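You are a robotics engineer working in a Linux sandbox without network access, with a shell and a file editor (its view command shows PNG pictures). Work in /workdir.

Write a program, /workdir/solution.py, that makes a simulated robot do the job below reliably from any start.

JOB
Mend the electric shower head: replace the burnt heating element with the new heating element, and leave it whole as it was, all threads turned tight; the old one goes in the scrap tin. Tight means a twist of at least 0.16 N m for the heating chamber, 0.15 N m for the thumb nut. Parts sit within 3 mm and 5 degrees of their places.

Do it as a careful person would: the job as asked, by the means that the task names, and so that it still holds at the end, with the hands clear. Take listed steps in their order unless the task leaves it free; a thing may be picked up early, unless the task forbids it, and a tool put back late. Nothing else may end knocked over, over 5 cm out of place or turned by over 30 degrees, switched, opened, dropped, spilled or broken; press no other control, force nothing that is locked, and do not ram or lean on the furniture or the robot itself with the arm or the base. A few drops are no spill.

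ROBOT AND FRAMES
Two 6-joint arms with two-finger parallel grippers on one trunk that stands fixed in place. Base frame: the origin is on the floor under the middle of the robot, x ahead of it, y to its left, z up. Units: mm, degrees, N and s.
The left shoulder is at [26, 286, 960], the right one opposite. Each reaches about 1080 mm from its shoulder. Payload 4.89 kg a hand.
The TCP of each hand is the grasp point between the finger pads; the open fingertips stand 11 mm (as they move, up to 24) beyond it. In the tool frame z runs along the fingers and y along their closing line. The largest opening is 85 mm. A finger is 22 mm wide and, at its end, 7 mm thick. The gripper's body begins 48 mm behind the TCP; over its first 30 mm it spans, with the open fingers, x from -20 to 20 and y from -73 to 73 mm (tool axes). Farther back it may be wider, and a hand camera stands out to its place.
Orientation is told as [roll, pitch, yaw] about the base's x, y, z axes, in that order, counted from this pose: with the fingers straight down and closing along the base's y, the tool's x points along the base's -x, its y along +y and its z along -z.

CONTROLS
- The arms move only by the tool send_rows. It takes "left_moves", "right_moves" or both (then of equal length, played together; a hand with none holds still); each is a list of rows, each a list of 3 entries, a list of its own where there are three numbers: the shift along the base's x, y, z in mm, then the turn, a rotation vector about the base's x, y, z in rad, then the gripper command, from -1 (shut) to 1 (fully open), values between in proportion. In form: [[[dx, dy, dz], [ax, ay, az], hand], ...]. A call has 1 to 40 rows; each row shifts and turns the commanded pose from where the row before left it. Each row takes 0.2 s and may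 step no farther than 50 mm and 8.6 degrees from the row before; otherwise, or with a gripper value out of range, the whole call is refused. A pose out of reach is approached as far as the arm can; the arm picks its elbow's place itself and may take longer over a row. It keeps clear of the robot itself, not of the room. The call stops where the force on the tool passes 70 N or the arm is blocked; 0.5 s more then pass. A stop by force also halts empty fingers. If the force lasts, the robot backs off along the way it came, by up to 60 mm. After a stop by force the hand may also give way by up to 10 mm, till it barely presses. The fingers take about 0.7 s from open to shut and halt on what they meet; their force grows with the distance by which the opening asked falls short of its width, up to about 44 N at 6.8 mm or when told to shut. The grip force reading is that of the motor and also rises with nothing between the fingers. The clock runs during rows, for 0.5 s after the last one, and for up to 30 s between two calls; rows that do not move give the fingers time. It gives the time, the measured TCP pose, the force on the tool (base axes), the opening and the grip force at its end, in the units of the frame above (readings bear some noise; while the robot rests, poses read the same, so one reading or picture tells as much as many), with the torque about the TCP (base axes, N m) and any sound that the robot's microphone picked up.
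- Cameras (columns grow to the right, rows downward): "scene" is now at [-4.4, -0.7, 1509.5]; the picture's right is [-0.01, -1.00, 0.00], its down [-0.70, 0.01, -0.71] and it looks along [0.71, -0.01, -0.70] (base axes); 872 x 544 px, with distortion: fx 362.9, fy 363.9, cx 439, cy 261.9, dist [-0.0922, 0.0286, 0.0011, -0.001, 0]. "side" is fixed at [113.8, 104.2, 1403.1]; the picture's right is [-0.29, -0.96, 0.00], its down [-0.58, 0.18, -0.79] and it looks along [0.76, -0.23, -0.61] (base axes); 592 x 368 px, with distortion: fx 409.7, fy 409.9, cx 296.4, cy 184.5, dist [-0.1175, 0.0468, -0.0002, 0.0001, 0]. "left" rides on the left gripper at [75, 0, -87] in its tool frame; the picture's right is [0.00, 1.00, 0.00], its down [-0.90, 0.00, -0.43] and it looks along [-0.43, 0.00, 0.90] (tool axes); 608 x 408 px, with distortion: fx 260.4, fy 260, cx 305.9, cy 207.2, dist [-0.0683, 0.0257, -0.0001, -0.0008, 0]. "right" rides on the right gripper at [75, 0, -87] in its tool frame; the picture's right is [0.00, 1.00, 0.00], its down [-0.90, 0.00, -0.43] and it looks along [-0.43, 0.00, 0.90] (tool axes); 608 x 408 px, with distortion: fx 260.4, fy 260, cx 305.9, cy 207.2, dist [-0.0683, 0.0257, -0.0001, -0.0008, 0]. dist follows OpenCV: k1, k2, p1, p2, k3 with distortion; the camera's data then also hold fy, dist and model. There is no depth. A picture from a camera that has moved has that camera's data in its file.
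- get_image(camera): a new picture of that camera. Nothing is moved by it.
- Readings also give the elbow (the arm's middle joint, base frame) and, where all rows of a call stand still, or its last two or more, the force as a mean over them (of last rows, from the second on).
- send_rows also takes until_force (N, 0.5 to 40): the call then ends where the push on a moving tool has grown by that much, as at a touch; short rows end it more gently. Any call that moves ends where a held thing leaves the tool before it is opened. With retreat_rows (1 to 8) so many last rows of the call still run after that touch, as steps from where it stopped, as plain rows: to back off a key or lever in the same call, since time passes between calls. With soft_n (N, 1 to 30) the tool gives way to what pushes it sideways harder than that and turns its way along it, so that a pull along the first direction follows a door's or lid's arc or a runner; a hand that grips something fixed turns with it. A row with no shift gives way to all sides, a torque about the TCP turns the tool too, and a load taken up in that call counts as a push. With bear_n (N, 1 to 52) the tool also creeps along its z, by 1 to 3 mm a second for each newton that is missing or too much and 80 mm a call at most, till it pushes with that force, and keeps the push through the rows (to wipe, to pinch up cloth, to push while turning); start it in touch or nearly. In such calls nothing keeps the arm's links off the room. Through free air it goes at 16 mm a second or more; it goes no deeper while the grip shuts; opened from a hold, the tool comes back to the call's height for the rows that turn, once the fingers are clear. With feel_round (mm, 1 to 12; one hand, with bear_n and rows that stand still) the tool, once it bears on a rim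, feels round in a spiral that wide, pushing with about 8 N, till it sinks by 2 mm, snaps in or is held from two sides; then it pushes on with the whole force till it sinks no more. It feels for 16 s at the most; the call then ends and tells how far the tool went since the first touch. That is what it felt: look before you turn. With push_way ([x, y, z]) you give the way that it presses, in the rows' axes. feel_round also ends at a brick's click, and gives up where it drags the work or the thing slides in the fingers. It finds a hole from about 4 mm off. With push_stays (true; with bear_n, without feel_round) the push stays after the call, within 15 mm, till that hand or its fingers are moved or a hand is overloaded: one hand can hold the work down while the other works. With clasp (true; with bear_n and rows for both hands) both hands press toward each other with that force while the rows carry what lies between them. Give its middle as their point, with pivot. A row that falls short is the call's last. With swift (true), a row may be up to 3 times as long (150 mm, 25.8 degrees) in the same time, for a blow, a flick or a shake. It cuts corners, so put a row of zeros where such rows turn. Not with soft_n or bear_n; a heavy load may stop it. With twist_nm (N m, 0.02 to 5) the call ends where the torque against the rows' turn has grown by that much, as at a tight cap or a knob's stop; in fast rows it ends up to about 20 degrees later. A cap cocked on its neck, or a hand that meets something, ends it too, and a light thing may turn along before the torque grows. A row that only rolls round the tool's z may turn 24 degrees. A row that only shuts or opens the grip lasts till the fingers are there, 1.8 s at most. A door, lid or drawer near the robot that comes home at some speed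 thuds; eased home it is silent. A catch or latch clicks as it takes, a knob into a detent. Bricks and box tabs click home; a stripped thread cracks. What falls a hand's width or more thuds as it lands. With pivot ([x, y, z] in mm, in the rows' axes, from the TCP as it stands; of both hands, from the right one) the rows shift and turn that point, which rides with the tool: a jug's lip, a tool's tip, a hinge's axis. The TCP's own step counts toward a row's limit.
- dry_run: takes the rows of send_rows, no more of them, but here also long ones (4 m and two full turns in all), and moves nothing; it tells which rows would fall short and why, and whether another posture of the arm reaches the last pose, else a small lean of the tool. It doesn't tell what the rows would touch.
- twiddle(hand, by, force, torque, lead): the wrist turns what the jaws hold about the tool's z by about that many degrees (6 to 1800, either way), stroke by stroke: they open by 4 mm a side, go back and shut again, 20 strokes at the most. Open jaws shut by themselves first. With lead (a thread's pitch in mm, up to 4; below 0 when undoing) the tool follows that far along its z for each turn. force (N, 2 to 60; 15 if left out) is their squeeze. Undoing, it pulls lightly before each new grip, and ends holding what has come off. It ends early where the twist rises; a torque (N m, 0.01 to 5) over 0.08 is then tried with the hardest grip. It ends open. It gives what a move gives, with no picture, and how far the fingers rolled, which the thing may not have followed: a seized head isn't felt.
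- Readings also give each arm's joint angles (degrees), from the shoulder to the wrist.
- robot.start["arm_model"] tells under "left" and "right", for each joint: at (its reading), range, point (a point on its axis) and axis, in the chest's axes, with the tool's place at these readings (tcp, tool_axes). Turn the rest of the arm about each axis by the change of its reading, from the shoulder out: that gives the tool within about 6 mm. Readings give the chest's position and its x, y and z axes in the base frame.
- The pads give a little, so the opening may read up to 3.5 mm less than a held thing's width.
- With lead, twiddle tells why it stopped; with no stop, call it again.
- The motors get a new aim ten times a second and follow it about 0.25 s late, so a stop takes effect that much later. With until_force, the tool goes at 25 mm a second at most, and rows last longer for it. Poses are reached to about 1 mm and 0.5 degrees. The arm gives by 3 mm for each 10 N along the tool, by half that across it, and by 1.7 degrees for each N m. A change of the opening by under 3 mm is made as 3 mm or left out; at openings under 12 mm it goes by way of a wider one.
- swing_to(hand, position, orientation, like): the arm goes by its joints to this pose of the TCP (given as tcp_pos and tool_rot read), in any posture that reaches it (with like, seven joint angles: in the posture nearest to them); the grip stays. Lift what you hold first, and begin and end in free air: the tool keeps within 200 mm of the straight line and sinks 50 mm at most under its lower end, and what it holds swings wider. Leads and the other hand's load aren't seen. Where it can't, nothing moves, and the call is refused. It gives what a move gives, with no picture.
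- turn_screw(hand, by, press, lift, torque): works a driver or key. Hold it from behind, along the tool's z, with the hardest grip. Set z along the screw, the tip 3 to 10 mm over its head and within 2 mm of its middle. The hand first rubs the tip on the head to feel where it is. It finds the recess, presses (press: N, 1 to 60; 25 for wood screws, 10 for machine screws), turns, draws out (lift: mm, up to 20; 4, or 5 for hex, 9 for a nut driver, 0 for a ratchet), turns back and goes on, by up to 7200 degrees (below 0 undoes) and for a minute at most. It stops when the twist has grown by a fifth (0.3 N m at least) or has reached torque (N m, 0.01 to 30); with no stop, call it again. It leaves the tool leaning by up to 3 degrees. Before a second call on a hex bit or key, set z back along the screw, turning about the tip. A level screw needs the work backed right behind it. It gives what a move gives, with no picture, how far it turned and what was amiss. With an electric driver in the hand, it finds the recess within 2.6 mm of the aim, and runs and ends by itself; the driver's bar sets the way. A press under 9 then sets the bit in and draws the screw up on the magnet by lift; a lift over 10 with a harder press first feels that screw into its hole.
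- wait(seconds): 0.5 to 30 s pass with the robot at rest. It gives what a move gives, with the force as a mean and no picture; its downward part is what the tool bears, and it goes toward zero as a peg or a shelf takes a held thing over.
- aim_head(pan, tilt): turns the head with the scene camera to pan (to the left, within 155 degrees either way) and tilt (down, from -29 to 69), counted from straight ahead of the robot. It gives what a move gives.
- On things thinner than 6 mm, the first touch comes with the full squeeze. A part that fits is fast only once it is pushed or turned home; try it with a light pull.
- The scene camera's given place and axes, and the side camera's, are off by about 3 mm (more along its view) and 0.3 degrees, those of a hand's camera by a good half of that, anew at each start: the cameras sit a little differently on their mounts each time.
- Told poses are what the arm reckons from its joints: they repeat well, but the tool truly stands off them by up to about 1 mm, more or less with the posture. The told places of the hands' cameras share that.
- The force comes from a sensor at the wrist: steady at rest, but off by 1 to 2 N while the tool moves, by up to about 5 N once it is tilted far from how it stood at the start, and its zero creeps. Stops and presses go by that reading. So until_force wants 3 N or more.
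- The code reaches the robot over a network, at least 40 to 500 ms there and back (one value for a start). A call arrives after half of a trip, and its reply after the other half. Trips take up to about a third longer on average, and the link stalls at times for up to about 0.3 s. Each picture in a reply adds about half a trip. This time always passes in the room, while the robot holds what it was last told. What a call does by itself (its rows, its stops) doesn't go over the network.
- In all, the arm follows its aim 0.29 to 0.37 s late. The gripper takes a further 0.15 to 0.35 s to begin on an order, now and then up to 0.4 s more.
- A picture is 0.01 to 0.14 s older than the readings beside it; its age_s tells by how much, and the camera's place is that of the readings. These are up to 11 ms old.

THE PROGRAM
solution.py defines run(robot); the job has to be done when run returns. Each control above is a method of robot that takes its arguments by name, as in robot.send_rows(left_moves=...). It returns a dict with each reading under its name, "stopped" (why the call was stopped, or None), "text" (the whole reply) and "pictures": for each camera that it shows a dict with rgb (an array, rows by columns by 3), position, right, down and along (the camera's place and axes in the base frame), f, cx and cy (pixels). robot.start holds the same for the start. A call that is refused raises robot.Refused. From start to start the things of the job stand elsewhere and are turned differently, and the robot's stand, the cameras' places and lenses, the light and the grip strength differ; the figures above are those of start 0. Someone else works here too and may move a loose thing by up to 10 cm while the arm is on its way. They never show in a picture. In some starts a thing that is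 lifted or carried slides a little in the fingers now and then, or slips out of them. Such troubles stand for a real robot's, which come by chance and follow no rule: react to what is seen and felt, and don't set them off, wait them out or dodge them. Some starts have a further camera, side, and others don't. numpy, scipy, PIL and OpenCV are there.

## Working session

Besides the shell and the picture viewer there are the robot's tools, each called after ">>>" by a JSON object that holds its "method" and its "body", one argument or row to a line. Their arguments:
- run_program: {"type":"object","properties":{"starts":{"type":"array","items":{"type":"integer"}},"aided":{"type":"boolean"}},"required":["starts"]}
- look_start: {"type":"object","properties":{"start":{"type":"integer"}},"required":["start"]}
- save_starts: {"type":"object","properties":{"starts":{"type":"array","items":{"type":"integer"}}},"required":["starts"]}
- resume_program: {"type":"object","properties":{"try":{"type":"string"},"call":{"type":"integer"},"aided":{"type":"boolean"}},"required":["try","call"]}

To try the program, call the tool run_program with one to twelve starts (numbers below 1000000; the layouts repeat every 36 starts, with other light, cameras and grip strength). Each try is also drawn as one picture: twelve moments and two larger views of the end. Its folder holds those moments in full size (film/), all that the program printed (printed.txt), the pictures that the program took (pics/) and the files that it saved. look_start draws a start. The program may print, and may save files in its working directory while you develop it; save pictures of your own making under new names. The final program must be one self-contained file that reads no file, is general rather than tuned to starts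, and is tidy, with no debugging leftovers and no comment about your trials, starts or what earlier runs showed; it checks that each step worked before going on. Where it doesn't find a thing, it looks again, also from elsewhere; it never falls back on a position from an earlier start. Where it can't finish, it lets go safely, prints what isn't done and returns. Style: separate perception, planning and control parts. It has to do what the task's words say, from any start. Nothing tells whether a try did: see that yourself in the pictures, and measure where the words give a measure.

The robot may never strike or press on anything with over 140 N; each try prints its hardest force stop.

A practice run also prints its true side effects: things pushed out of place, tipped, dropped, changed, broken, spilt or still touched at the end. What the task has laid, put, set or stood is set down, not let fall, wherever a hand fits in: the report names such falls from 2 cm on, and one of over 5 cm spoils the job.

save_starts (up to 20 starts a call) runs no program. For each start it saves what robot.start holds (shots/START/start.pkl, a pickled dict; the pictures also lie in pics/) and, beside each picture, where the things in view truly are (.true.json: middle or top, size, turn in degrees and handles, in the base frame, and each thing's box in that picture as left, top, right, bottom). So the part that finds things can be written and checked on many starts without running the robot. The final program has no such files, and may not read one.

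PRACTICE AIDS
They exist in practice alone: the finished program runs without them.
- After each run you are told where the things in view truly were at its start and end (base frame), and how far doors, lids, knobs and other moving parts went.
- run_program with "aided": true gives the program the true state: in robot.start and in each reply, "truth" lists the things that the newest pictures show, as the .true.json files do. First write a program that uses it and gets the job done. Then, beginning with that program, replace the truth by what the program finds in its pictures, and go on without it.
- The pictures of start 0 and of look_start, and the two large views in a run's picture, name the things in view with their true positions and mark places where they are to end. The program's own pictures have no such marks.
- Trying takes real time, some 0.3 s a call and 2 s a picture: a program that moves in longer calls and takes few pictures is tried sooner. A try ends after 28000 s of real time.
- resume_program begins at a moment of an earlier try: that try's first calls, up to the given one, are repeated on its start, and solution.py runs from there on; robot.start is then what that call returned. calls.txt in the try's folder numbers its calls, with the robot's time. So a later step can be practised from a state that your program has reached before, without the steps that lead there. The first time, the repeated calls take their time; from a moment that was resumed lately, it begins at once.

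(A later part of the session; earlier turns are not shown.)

```bash
cd /workdir; cut -c1-260 runs/011_start0/printed.txt | grep -v "regrip" | sed -n 1,135p
```

```text
  0    PIC d001 scene survey
  0    PIC d002 left survey
  0    PIC d003 right survey
  1    2.5 survey L n8 d[-134.5, 272.3, 10.8] w[0, 0, 0] g85  -> p[450.2, 419.3, 1080.0] r[-0.1, 0.0, 0.0] F[0.2, -0.4, -0.1] Tz0.00 w85.2  
  2    4.3 survey R n5 d[105.0, 127.5, -47.9] w[0, 0, 25] g85  -> p[698.1, -125.7, 1044.9] r[0.0, 0.0, 24.8] F[-0.5, -0.5, 0.4] Tz0.00 w85.2  
  4    PIC d004 scene survey | NOW scrap tin [987.0, -240.0, 756.0] tilt 0 yaw -42.0
  5    PIC d005 right survey
  6    8.5 measure_head R n8 d[118.0, 54.2, -85.0] w[0, 0, -55] g85  -> p[816.0, -72.0, 959.9] r[-0.1, 0.3, -30.2] F[0.1, -0.7, -0.1] Tz0.00 w85.2  
  7    PIC d006 right measure_head
  8   14.2 measure_head R n23 d[0.0, 0.3, 0.1] w[0, 0, 180] g85  -> p[816.3, -72.1, 960.0] r[0.1, -0.2, 149.6] F[-0.8, -0.5, 0.1] Tz0.00 w85.2  
  9    PIC d007 right measure_head
 10   17.7 measure_head R n12 d[-0.3, 0.4, -65.0] w[0, 0, -90] g85  -> p[816.3, -72.3, 895.5] r[0.1, -0.2, 59.7] F[-0.8, -0.4, 0.4] Tz0.00 w85.2  
 11    PIC d008 right measure_head
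 12   23.4 measure_head R n23 d[-0.3, 0.6, -0.5] w[0, 0, -180] g85  -> p[816.5, -72.4, 895.0] r[-0.1, 0.2, -120.3] F[-0.5, -0.5, 0.1] Tz0.01 w85.2  
 13    PIC d009 right measure_head
 14   25.2 hold_head/over_head R n3 d[-0.5, 0.6, 5.0] w[0, 0, 10] g85  -> p[815.9, -71.5, 900.1] r[0.0, 0.2, -109.8] F[-0.7, 0.4, 0.1] Tz-0.01 w85.2  
 15    PIC d010 right hold_head/check_head
 16   27.2 hold_head L n2 d[0, 0, 0] w[0, 0, 0] g40  -> p[450.1, 419.4, 1080.0] r[-0.1, 0.1, 0.0] F[-0.3, 0.2, -0.2] Tz0.02 w40.0  
 17   32.2 hold_head L n14 d[246.5, -447.8, -248.2] w[-9, -48, -18] g40  -> p[696.4, -27.2, 831.8] r[0.3, -47.8, -20.1] F[-0.2, 0.0, -1.8] Tz-0.04 w40.0  
 18    PIC d011 right hold_head/check_head
 19   35.9 hold_head L n13 d[31.6, -12.7, -55.1] w[0, 0, 0] g40 {'until_force': 12.0} -> p[728.4, -39.9, 776.8] r[-0.3, -48.4, -19.7] F[-0.9, -0.6, -1.8] Tz0.04 w40.0  
 20   37.0 hold_head L n2 d[-0.4, 0.0, -0.1] w[0, 0, 0] g40  -> p[728.4, -39.9, 776.9] r[0.3, -47.8, -20.1] F[-0.3, -0.5, -1.7] Tz0.01 w40.0  
 21   38.2 hold_head L n2 d[-0.4, 0.0, -0.2] w[0, 0, 0] g40  -> p[727.5, -39.6, 776.6] r[-0.5, -47.9, -20.1] F[-0.3, -1.0, -2.1] Tz0.07 w40.0  
 22   39.4 hold_head L n2 d[0.5, -0.3, 0.1] w[0, 0, 0] g40  -> p[727.7, -40.9, 776.9] r[0.4, -48.3, -20.3] F[-0.2, -0.6, -2.4] Tz0.00 w40.0  
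 23   41.2 hold_head L n2 d[0, 0, 0] w[0, 0, 0] g0  -> p[727.7, -40.9, 776.9] r[0.5, -48.3, -20.3] F[-0.1, -0.3, -2.4] Tz0.00 w20.8  
 24    PIC d012 right hold_head/check_head
 25   42.7 take_off(nut)/over_head(nut) R n2 d[0.1, -0.6, -0.1] w[0, 0, 0] g85  -> p[815.9, -72.3, 900.3] r[0.1, -0.3, -109.9] F[-0.3, -0.1, -0.3] Tz-0.01 w85.2  
 26   44.3 take_off(nut)/over_head(nut) R n2 d[0, 0, 0] w[0, 0, 0] g43  -> p[816.0, -72.3, 900.3] r[0.1, -0.3, -109.9] F[-0.3, -0.2, -0.2] Tz0.00 w43.2  
 27    PIC d013 right take_off(nut)/check_head
 35   57.0 take_off(nut)/unscrew(nut) R n6 d[0.0, 0.0, 0.0] w[0, 0, 30] g0  -> p[816.2, -72.3, 872.1] r[-0.1, 0.2, -120.9] F[-0.9, -0.3, 0.7] Tz-0.02 w26.0  
 36   61.2 take_off(nut)/unscrew(nut) R n17 d[0.0, 0.0, 1.0] w[0, 0, 302] g0  -> p[816.0, -72.1, 873.3] r[-0.1, 0.2, -178.4] F[-1.4, -0.2, -2.7] Tz-0.02 w26.0  
 44   77.6 take_off(nut)/unscrew(nut) R n19 d[0.0, 0.0, 1.2] w[0, 0, 332] g0  -> p[816.5, -72.1, 875.1] r[0.0, 0.0, -178.7] F[-1.0, -0.5, -3.2] Tz-0.03 w25.2  
 52   94.0 take_off(nut)/unscrew(nut) R n19 d[0.0, 0.0, 1.2] w[0, 0, 332] g0  -> p[815.6, -72.4, 876.2] r[-0.1, 0.2, -178.8] F[-0.9, -0.6, 0.0] Tz-0.03 w25.2  
 60  110.7 take_off(nut)/unscrew(nut) R n19 d[0.0, 0.0, 1.2] w[0, 0, 332] g0  -> p[816.7, -71.9, 877.1] r[-0.3, 0.1, -178.9] F[-0.2, -0.3, -0.3] Tz-0.02 w25.6  
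 68  128.2 take_off(nut)/unscrew(nut) R n19 d[0.0, 0.0, 1.2] w[0, 0, 332] g0  -> p[816.1, -71.8, 877.5] r[-0.2, 0.0, -179.0] F[-0.9, -0.9, -2.6] Tz0.00 w26.0  
 76  145.7 take_off(nut)/unscrew(nut) R n19 d[0.0, 0.0, 1.2] w[0, 0, 332] g0  -> p[816.1, -72.2, 879.3] r[-0.5, -0.2, -179.0] F[-1.1, 0.1, -1.6] Tz-0.02 w25.6  
 77  147.1 take_off(nut)/unscrew(nut)/on_thread R n3 d[0, 0, 0] w[0, 0, 0] g0  -> p[816.0, -72.2, 879.4] r[-0.5, -0.2, -179.1] F[-0.8, -0.3, -1.6] Tz0.00 w25.6  
 78  149.1 take_off(nut)/unscrew(nut)/on_thread R n6 d[0.0, 0.0, 3.5] w[0, 0, 0] g0  -> p[815.9, -71.9, 881.4] r[-0.4, -0.1, -179.1] F[-1.3, 0.1, -5.9] Tz0.01 w25.6  
 79  150.5 take_off(nut)/unscrew(nut)/on_thread R n3 d[0.0, 0.0, -3.5] w[0, 0, 0] g0  -> p[815.7, -72.0, 879.5] r[-0.5, -0.3, -179.1] F[-0.9, -0.4, -2.6] Tz0.01 w25.6  
 87  167.3 take_off(nut)/unscrew(nut) R n19 d[0.0, 0.0, 1.2] w[0, 0, 332] g0  -> p[815.5, -72.6, 881.2] r[0.1, 0.0, -178.5] F[-0.4, 0.1, 0.0] Tz0.02 w24.8  
 88  168.7 take_off(nut)/unscrew(nut)/on_thread R n3 d[0, 0, 0] w[0, 0, 0] g0  -> p[815.4, -72.6, 881.1] r[0.1, 0.0, -178.6] F[-0.7, 0.0, 0.0] Tz0.01 w24.8  
 89  170.7 take_off(nut)/unscrew(nut)/on_thread R n6 d[0.0, 0.0, 3.5] w[0, 0, 0] g0  -> p[815.3, -72.5, 884.5] r[0.1, 0.0, -178.6] F[0.0, -1.0, -0.3] Tz0.01 w24.8  
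 90  172.1 take_off(nut)/unscrew(nut)/on_thread R n3 d[0.0, 0.0, -3.5] w[0, 0, 0] g0  -> p[815.3, -72.5, 880.5] r[0.1, 0.0, -178.6] F[-0.6, -0.6, 0.5] Tz0.03 w24.8  
 91  174.1 take_off(nut) R n6 d[0.0, 0.0, 12.0] w[0, 0, 0] g0  -> p[815.2, -72.6, 892.7] r[0.1, 0.0, -178.6] F[-0.3, -0.5, -0.3] Tz0.01 w24.8  
 92  175.3 take_off(nut) R n2 d[0.8, 0.5, 7.5] w[0, 0, 0] g0  -> p[816.4, -71.9, 900.8] r[0.0, -0.4, -178.6] F[-0.6, -0.2, 0.8] Tz0.01 w24.8  
 93    PIC d014 right take_off(nut)/check_grasp(nut) | HELD thumb nut local [1.7, 0.1, -0.4] tilt 0 yaw -38
 94  178.7 lay_aside(nut) R n10 d[-74.1, -84.2, -120.6] w[0, 0, 0] g0  -> p[742.7, -156.2, 779.7] r[0.0, 0.2, -178.6] F[-0.4, -0.8, 0.9] Tz0.01 w24.8  
 95    PIC d015 right lay_aside(nut)/check_grasp(nut) | HELD thumb nut local [1.2, 0.8, -0.5] tilt 0 yaw -38
 96  180.1 lay_aside(nut) R n2 d[1.3, 0.1, -6.5] w[0, 0, 0] g0  -> p[743.4, -156.6, 773.4] r[0.0, 0.2, -178.6] F[-0.6, -0.9, 1.2] Tz0.02 w24.8  
 97  182.2 lay_aside(nut) R n7 d[0.6, 0.5, -13.2] w[0, 0, 0] g0 {'until_force': 3.5} -> p[743.8, -155.3, 765.9] r[0.0, -0.3, -178.6] F[-0.3, -0.7, 0.6] Tz0.02 w24.8  STOP stopped in row 7 (right hand): the force on the tool changed by as much as was asked; the
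 98  183.9 lay_aside(nut)/let_go(nut) R n2 d[0, 0, 0] w[0, 0, 0] g41  -> p[743.8, -155.3, 765.9] r[0.0, -0.3, -178.6] F[-0.1, -0.7, 0.2] Tz0.03 w42.0  
 99  185.3 lay_aside(nut)/let_go(nut) R n3 d[0.0, 0.0, 38.1] w[0, 0, 0] g41  -> p[743.7, -155.4, 804.1] r[-0.1, -0.3, -178.6] F[-0.3, -0.8, 0.4] Tz0.00 w42.0  
100    PIC d016 right lay_aside(nut) | NOW thumb nut [745.0, -156.0, 747.0] tilt 0 yaw 143.0
101  194.5 take_off(ring)/over_head(ring) R n40 d[72.3, 83.3, 91.9] w[-1, 0, -291] g41  -> p[816.1, -73.2, 895.9] r[-0.2, -0.1, -109.7] F[-0.9, -0.7, 0.2] Tz0.01 w42.0  
102  195.5 take_off(ring)/over_head(ring) R n1 d[0.0, 0.0, 0.0] w[0, 0, 0] g41  -> p[816.0, -73.3, 896.1] r[-0.2, 0.0, -109.6] F[-1.1, -0.8, 0.3] Tz0.01 w42.0  
103    PIC d017 right take_off(ring)/check_head
104  197.9 take_off(ring)/close_on(ring) R n7 d[0.3, 1.2, -31.7] w[0, 0, 0] g41 {'until_force': 8.0} -> p[816.0, -71.8, 864.2] r[0.2, 0.0, -109.6] F[-0.4, -0.7, 0.8] Tz0.01 w42.0  
105  199.1 take_off(ring)/close_on(ring) R n2 d[0.3, -0.3, 0.2] w[0, 0, 0] g41  -> p[816.0, -71.9, 864.2] r[0.2, 0.0, -109.6] F[-0.5, -0.8, 0.7] Tz0.02 w42.0  
106  200.3 take_off(ring)/close_on(ring) R n2 d[0.3, -0.2, 0.2] w[0, 0, 0] g41  -> p[817.0, -72.0, 864.6] r[-0.2, -0.1, -109.6] F[-1.2, -0.2, 1.2] Tz0.03 w42.0  
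107  201.5 take_off(ring)/close_on(ring) R n2 d[-0.7, -0.1, -0.2] w[0, 0, 0] g41  -> p[816.1, -71.6, 864.2] r[-0.2, -0.1, -109.6] F[-1.4, -0.8, 1.1] Tz0.02 w42.0  
108  204.0 take_off(ring)/close_on(ring) R n2 d[0, 0, 0] w[0, 0, 0] g18  -> p[815.7, -72.6, 864.6] r[0.0, 0.4, -109.6] F[-0.5, -0.6, 0.8] Tz0.02 w22.8  
109  206.0 take_off(ring) R n6 d[0.0, 0.0, 12.0] w[0, 0, 0] g18  -> p[815.6, -72.8, 876.7] r[0.0, 0.4, -109.6] F[-0.3, 0.1, 0.7] Tz0.02 w22.8  
110  207.4 take_off(ring) R n3 d[0.7, 0.7, 23.7] w[0, 0, 0] g18  -> p[816.4, -72.0, 900.3] r[0.1, -0.1, -109.6] F[-0.3, -0.6, 0.3] Tz0.02 w22.8  
111    PIC d018 right take_off(ring)/check_grasp(ring) | HELD seal ring local [1.2, 0.2, -0.1] tilt 1 yaw 90
112  210.5 lay_aside(ring) R n10 d[-0.1, -108.1, -119.9] w[0, 0, -15] g18  -> p[816.5, -179.7, 780.3] r[-0.1, -0.1, -124.5] F[-0.3, 0.1, 1.2] Tz0.03 w22.8  
113    PIC d019 right lay_aside(ring)/check_grasp(ring) | HELD seal ring local [0.9, 0.1, -0.1] tilt 1 yaw 90
114  212.0 lay_aside(ring) R n2 d[-0.2, -0.4, -6.9] w[0, 0, 0] g18  -> p[816.4, -179.5, 772.9] r[-0.1, -0.1, -124.5] F[-0.6, -1.0, 0.9] Tz0.03 w22.8  
115  213.9 lay_aside(ring) R n7 d[-0.1, -0.6, -12.5] w[0, 0, 0] g18 {'until_force': 3.5} -> p[816.5, -180.7, 766.3] r[-0.1, -0.1, -125.0] F[-0.2, -0.7, 1.4] Tz0.02 w22.8  STOP stopped in row 6 (right hand): the force on the tool changed by as much as was asked
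116  215.5 lay_aside(ring)/let_go(ring) R n2 d[0, 0, 0] w[0, 0, 0] g39  -> p[816.4, -180.7, 766.3] r[-0.1, -0.1, -125.0] F[-0.3, -0.6, 0.8] Tz0.02 w38.8  
117  216.9 lay_aside(ring)/let_go(ring) R n3 d[0.0, 0.0, 31.7] w[0, 0, 0] g39  -> p[816.0, -180.6, 798.2] r[-0.1, -0.1, -125.0] F[-0.4, -0.4, 0.7] Tz0.01 w38.8  
118    PIC d020 right lay_aside(ring) | NOW seal ring [817.0, -180.0, 744.0] tilt 0 yaw -35.0
119  219.6 take_off(face)/over_head(face) R n8 d[0.3, 108.5, 97.8] w[0, 0, 15] g39  -> p[816.5, -72.2, 895.8] r[0.2, 0.0, -109.9] F[0.1, -0.9, 0.4] Tz0.02 w38.8  
120  221.2 take_off(face)/over_head(face) R n2 d[0, 0, 0] w[0, 0, 0] g47  -> p[816.4, -72.2, 895.7] r[0.2, 0.1, -109.9] F[0.1, -1.1, 0.1] Tz0.02 w46.8  
121    PIC d021 right take_off(face)/check_head
122  224.1 take_off(face)/close_on(face) R n9 d[-0.4, 0.0, -43.2] w[0, 0, 0] g47 {'until_force': 8.0} -> p[816.6, -72.4, 852.4] r[0.2, 0.1, -109.9] F[-0.5, -1.0, 0.8] Tz0.03 w46.8  
123  225.2 take_off(face)/close_on(face) R n2 d[-0.6, 0.2, 0.1] w[0, 0, 0] g47  -> p[815.7, -71.6, 852.6] r[-0.3, -0.1, -109.9] F[-0.5, -1.4, 0.7] Tz0.03 w46.8  
124  226.5 take_off(face)/close_on(face) R n2 d[0.3, -0.6, -0.1] w[0, 0, 0] g47  -> p[816.5, -72.9, 852.5] r[0.2, 0.1, -109.9] F[-0.6, -0.6, 0.9] Tz0.03 w46.8  
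125  227.7 take_off(face)/close_on(face) R n2 d[-0.5, 0.7, -0.0] w[0, 0, 0] g47  -> p[815.6, -71.7, 852.8] r[0.2, 0.1, -109.9] F[-0.6, -0.4, 1.0] Tz0.02 w46.8  
126  229.5 take_off(face)/close_on(face) R n2 d[0, 0, 0] w[0, 0, 0] g0  -> p[815.7, -71.8, 852.9] r[0.2, 0.1, -109.9] F[-0.2, -0.9, 1.2] Tz0.02 w28.8  
127  231.5 take_off(face) R n6 d[0.0, 0.0, 12.0] w[0, 0, 0] g0  -> p[815.7, -72.1, 864.4] r[0.2, 0.1, -109.9] F[-0.6, 0.0, -0.3] Tz0.02 w28.8  
128  233.9 take_off(face) R n8 d[0.3, -0.1, 72.1] w[0, 0, 0] g0  -> p[815.5, -71.9, 936.8] r[-0.3, 0.0, -109.9] F[-0.7, -0.5, -0.4] Tz0.02 w28.8  
129    PIC d022 right take_off(face)/check_grasp(face) | HELD spray face local [-0.3, -0.2, 0.3] tilt 1 yaw 90
130  238.5 lay_aside(face) R n13 d[12.5, -216.3, -120.3] w[0, 0, 0] g0  -> p[828.6, -288.3, 816.1] r[0.1, 0.1, -109.9] F[-0.8, -0.5, 0.6] Tz0.03 w28.8  
131    PIC d023 right lay_aside(face)/check_grasp(face) | HELD spray face local [0.0, -0.7, -0.4] tilt 0 yaw 90
132  239.9 lay_aside(face) R n2 d[-0.6, 0.1, -6.6] w[0, 0, 0] g0  -> p[827.4, -288.1, 809.8] r[0.1, 0.1, -109.9] F[0.9, 0.0, 0.1] Tz0.03 w28.8  
133  242.0 lay_aside(face) R n7 d[0.6, -0.1, -13.3] w[0, 0, 0] g0 {'until_force': 3.5} -> p[828.3, -288.2, 802.3] r[0.3, 0.1, -110.0] F[0.4, 0.0, 0.5] Tz0.01 w28.8  STOP stopped in row 7 (right hand): the force on the tool changed by as much as was asked; the 
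134  243.8 lay_aside(face)/let_go(face) R n2 d[0, 0, 0] w[0, 0, 0] g45  -> p[828.3, -288.2, 802.3] r[-0.2, -0.1, -109.9] F[0.1, -0.6, 0.6] Tz0.00 w44.8  
135  245.2 lay_aside(face)/let_go(face) R n3 d[0.0, 0.0, 35.7] w[0, 0, 0] g45  -> p[828.2, -288.0, 837.8] r[-0.2, 0.0, -109.9] F[0.4, 0.0, 0.5] Tz0.02 w44.8  
136    PIC d024 right lay_aside(face) | NOW spray face [828.0, -288.0, 764.0] tilt 0 yaw -20.0
137  247.5 take_off(disc)/over_head(disc) R n6 d[-12.2, 215.8, 58.2] w[0, 0, 0] g45  -> p[816.1, -71.7, 896.3] r[0.0, -0.3, -110.0] F[0.2, -0.4, 0.1] Tz0.01 w44.8  
138  249.1 take_off(disc)/over_head(disc) R n2 d[0, 0, 0] w[0, 0, 0] g40  -> p[816.1, -71.9, 896.4] r[0.0, -0.2, -110.0] F[0.2, -0.5, 0.0] Tz0.01 w40.0  
139    PIC d025 right take_off(disc)/check_head
140  252.6 take_off(disc)/close_on(disc) R n12 d[-0.1, -0.3, -56.5] w[0, 0, 0] g40 {'until_force': 8.0} -> p[816.0, -71.9, 839.8] r[-0.1, -0.3, -110.0] F[-0.8, -0.5, 0.8] Tz0.02 w40.0  
141  253.7 take_off(disc)/close_on(disc) R n2 d[0.0, -0.3, 0.1] w[0, 0, 0] g40  -> p[816.0, -71.9, 840.1] r[0.3, 0.4, -110.0] F[-0.6, -0.3, 0.6] Tz0.02 w40.0  
142  254.9 take_off(disc)/close_on(disc) R n2 d[0.0, -0.3, -0.2] w[0, 0, 0] g40  -> p[816.1, -72.0, 840.1] r[-0.2, 0.3, -110.0] F[0.2, -0.7, 0.4] Tz0.01 w40.0  
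143  256.1 take_off(disc)/close_on(disc) R n2 d[-0.1, -0.2, -0.2] w[0, 0, 0] g40  -> p[816.2, -73.1, 839.3] r[0.0, -0.2, -110.0] F[0.3, 0.3, 0.4] Tz0.03 w40.0  
144  257.7 take_off(disc)/close_on(disc) R n2 d[0, 0, 0] w[0, 0, 0] g0  -> p[816.2, -73.1, 839.3] r[0.0, -0.2, -110.0] F[-0.1, 0.2, 0.6] Tz0.02 w22.0  
145  259.7 take_off(disc) R n6 d[0.0, 0.0, 12.0] w[0, 0, 0] g0  -> p[815.7, -73.1, 851.0] r[0.0, -0.2, -110.0] F[0.0, -0.5, 0.2] Tz0.02 w22.0  
146  261.7 take_off(disc) R n6 d[0.3, 0.9, 52.9] w[0, 0, 0] g0  -> p[816.8, -71.3, 904.2] r[0.0, -0.2, -110.0] F[-0.1, -0.7, -0.5] Tz0.02 w22.0  
147    PIC d026 right take_off(disc)/check_grasp(disc) | HELD sieve disc local [1.4, -0.3, -0.8] tilt 0 yaw 90
148  271.2 lay_aside(disc) R n40 d[-38.2, 119.3, -120.3] w[0, 0, 285] g0  -> p[778.0, 47.2, 783.9] r[0.1, 0.3, 174.8] F[-0.2, -0.4, 0.7] Tz0.02 w22.0  
149  272.2 lay_aside(disc) R n1 d[0.0, 0.0, 0.0] w[0, 0, 0] g0  -> p[778.0, 47.3, 784.0] r[0.1, 0.2, 174.8] F[-0.7, -0.3, 0.9] Tz0.03 w22.0  
150    PIC d027 right lay_aside(disc)/check_grasp(disc) | HELD sieve disc local [0.9, 0.2, -0.9] tilt 0 yaw 90
151  273.7 lay_aside(disc) R n2 d[2.0, 0.5, -7.1] w[0, 0, 0] g0  -> p[780.3, 48.2, 776.7] r[0.1, -0.3, 175.3] F[-0.4, 0.0, 0.1] Tz0.02 w22.0  
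152  275.8 lay_aside(disc) R n7 d[-0.3, -0.4, -12.8] w[0, 0, 0] g0 {'until_force': 3.5} -> p[780.4, 47.3, 769.2] r[0.1, 0.3, 174.8] F[-1.2, -0.3, 0.7] Tz0.02 w22.0  STOP stopped in row 7 (right hand): the force on the tool changed by as much as was asked; the 
153  277.4 lay_aside(disc)/let_go(disc) R n2 d[0, 0, 0] w[0, 0, 0] g38  -> p[780.3, 47.3, 769.3] r[0.1, 0.3, 174.8] F[-1.0, -0.4, 1.0] Tz0.02 w37.6  
154  278.8 lay_aside(disc)/let_go(disc) R n3 d[0.0, 0.0, 34.8] w[0, 0, 0] g38  -> p[780.1, 47.2, 803.9] r[0.1, 0.3, 174.8] F[-0.1, -0.2, 0.3] Tz0.01 w37.6  
155    PIC d028 right lay_aside(disc) | NOW sieve disc [782.0, 47.0, 747.0] tilt 0 yaw -95.0
156  287.9 take_off(chamber)/over_head(chamber) R n40 d[35.9, -119.4, 92.1] w[1, 0, -285] g38  -> p[814.7, -71.6, 896.4] r[-0.3, -0.3, -109.9] F[-0.1, 0.1, 0.0] Tz0.02 w37.6  
157  289.5 take_off(chamber)/over_head(chamber) R n2 d[0, 0, 0] w[0, 0, 0] g66  -> p[814.7, -71.6, 896.4] r[-0.3, -0.3, -109.9] F[-0.1, -0.2, 0.4] Tz0.01 w65.6  
158    PIC d029 right take_off(chamber)/check_head
166  304.1 take_off(chamber)/unscrew(chamber) R n6 d[0.0, 0.0, 0.0] w[0, 0, 30] g0  -> p[816.0, -72.4, 818.2] r[-0.1, 0.0, -120.6] F[0.1, -0.1, 0.6] Tz-0.02 w47.6  
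167  308.3 take_off(chamber)/unscrew(chamber) R n17 d[0.0, 0.0, 2.5] w[0, 0, 302] g0  -> p[816.0, -72.2, 820.7] r[-0.1, 0.0, -178.5] F[-0.5, -0.3, 3.6] Tz-0.02 w47.6  
168  309.7 take_off(chamber)/unscrew(chamber)/on_thread R n3 d[0, 0, 0] w[0, 0, 0] g0  -> p[816.0, -72.2, 820.7] r[-0.1, 0.0, -178.4] F[-0.6, -0.4, 3.4] Tz-0.02 w47.6  
169  311.7 take_off(chamber)/unscrew(chamber)/on_thread R n6 d[0.0, 0.0, 3.5] w[0, 0, 0] g0  -> p[815.9, -72.1, 821.2] r[-0.1, 0.1, -178.7] F[-0.7, 0.4, -3.5] Tz0.06 w47.6  
170  313.1 take_off(chamber)/unscrew(chamber)/on_thread R n3 d[0.0, 0.0, -3.5] w[0, 0, 0] g0  -> p[815.9, -72.0, 820.7] r[-0.1, 0.0, -178.7] F[-0.9, 0.1, 1.9] Tz0.05 w47.6  
178  330.5 take_off(chamber)/unscrew(chamber) R n19 d[0.0, 0.0, 2.8] w[0, 0, 332] g0  -> p[815.2, -72.4, 823.3] r[-0.2, 0.1, -178.7] F[0.1, -0.5, 3.8] Tz-0.02 w47.6  
179  331.9 take_off(chamber)/unscrew(chamber)/on_thread R n3 d[0, 0, 0] w[0, 0, 0] g0  -> p[815.2, -72.3, 823.3] r[-0.2, 0.1, -178.6] F[0.0, -0.6, 3.6] Tz-0.02 w47.6  
180  333.9 take_off(chamber)/unscrew(chamber)/on_thread R n6 d[0.0, 0.0, 3.5] w[0, 0, 0] g0  -> p[815.3, -72.3, 824.0] r[-0.2, 0.2, -178.8] F[0.1, -0.1, -4.1] Tz0.06 w47.6  
181  335.3 take_off(chamber)/unscrew(chamber)/on_thread R n3 d[0.0, 0.0, -3.5] w[0, 0, 0] g0  -> p[815.5, -72.2, 823.3] r[-0.2, 0.1, -178.8] F[-0.3, 0.0, 2.1] Tz0.05 w47.6  
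189  352.5 take_off(chamber)/unscrew(chamber) R n19 d[0.0, 0.0, 2.8] w[0, 0, 332] g0  -> p[815.7, -72.0, 824.6] r[0.1, -0.3, -178.6] F[-1.4, -0.2, 0.9] Tz0.02 w47.6  
190  353.9 take_off(chamber)/unscrew(chamber)/on_thread R n3 d[0, 0, 0] w[0, 0, 0] g0  -> p[815.8, -72.0, 824.6] r[0.1, -0.3, -178.6] F[-1.0, 0.0, 0.7] Tz0.02 w47.6  
191  355.9 take_off(chamber)/unscrew(chamber)/on_thread R n6 d[0.0, 0.0, 3.5] w[0, 0, 0] g0  -> p[815.8, -71.9, 828.1] r[0.1, -0.3, -178.6] F[-0.7, -0.2, 0.2] Tz0.01 w47.6  
192  357.3 take_off(chamber)/unscrew(chamber)/on_thread R n3 d[0.0, 0.0, -3.5] w[0, 0, 0] g0  -> p[815.6, -71.9, 825.2] r[0.1, -0.3, -178.6] F[-0.2, -0.4, 0.6] Tz0.01 w47.6  
193  359.2 take_off(chamber) R n6 d[0.0, 0.0, 12.0] w[0, 0, 0] g0  -> p[815.7, -71.9, 836.7] r[0.1, -0.3, -178.6] F[-0.7, -0.4, 0.1] Tz0.01 w47.6  
194  361.2 take_off(chamber) R n6 d[0.3, -0.3, 53.0] w[0, 0, 0] g0  -> p[815.7, -71.9, 889.6] r[0.1, -0.3, -178.6] F[-0.4, 0.0, -0.2] Tz0.01 w47.6  
195    PIC d030 right take_off(chamber)/check_grasp(chamber) | HELD heating chamber local [0.4, 0.1, -0.1] tilt 0 yaw 75
196  365.4 lay_aside(chamber) R n13 d[-155.7, -72.3, -69.9] w[0, 0, -60] g0  -> p[659.5, -144.2, 819.9] r[-0.2, 0.3, 121.4] F[-0.3, -0.2, 0.6] Tz0.03 w47.6  
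197    PIC d031 right lay_aside(chamber)/check_grasp(chamber) | HELD heating chamber local [0.9, 0.0, 0.2] tilt 1 yaw 75
198  366.9 lay_aside(chamber) R n2 d[0.5, -0.0, -7.2] w[0, 0, 0] g0  -> p[660.8, -144.3, 813.0] r[-0.2, 0.3, 121.4] F[-1.0, -0.4, 0.5] Tz0.03 w47.6  
199  368.8 lay_aside(chamber) R n7 d[-0.8, 0.1, -13.3] w[0, 0, 0] g0 {'until_force': 3.5} -> p[659.9, -144.0, 806.0] r[0.2, 0.0, 121.4] F[-0.5, -0.1, 1.5] Tz0.02 w47.6  STOP stopped in row 6 (right hand): the force on the tool changed by as much as was asked; 
200  370.4 lay_aside(chamber)/let_go(chamber) R n2 d[0, 0, 0] w[0, 0, 0] g64  -> p[659.9, -144.0, 806.0] r[0.2, 0.0, 121.4] F[-0.5, 0.0, 1.1] Tz0.02 w64.0  
201  372.4 lay_aside(chamber)/let_go(chamber) R n6 d[0.0, 0.0, 88.0] w[0, 0, 0] g64  -> p[660.3, -144.1, 894.2] r[0.2, 0.0, 121.4] F[-0.1, 0.2, 0.2] Tz0.00 w64.0  
202    PIC d032 right lay_aside(chamber) | NOW heating chamber [660.0, -145.0, 792.0] tilt 0 yaw -164.0
203  379.9 take_off(burnt)/over_head(burnt) R n32 d[155.7, 71.9, -48.2] w[0, 0, -231] g64  -> p[817.0, -71.5, 845.9] r[0.0, -0.2, -109.7] F[-0.8, -0.5, 0.9] Tz0.03 w64.0  
```

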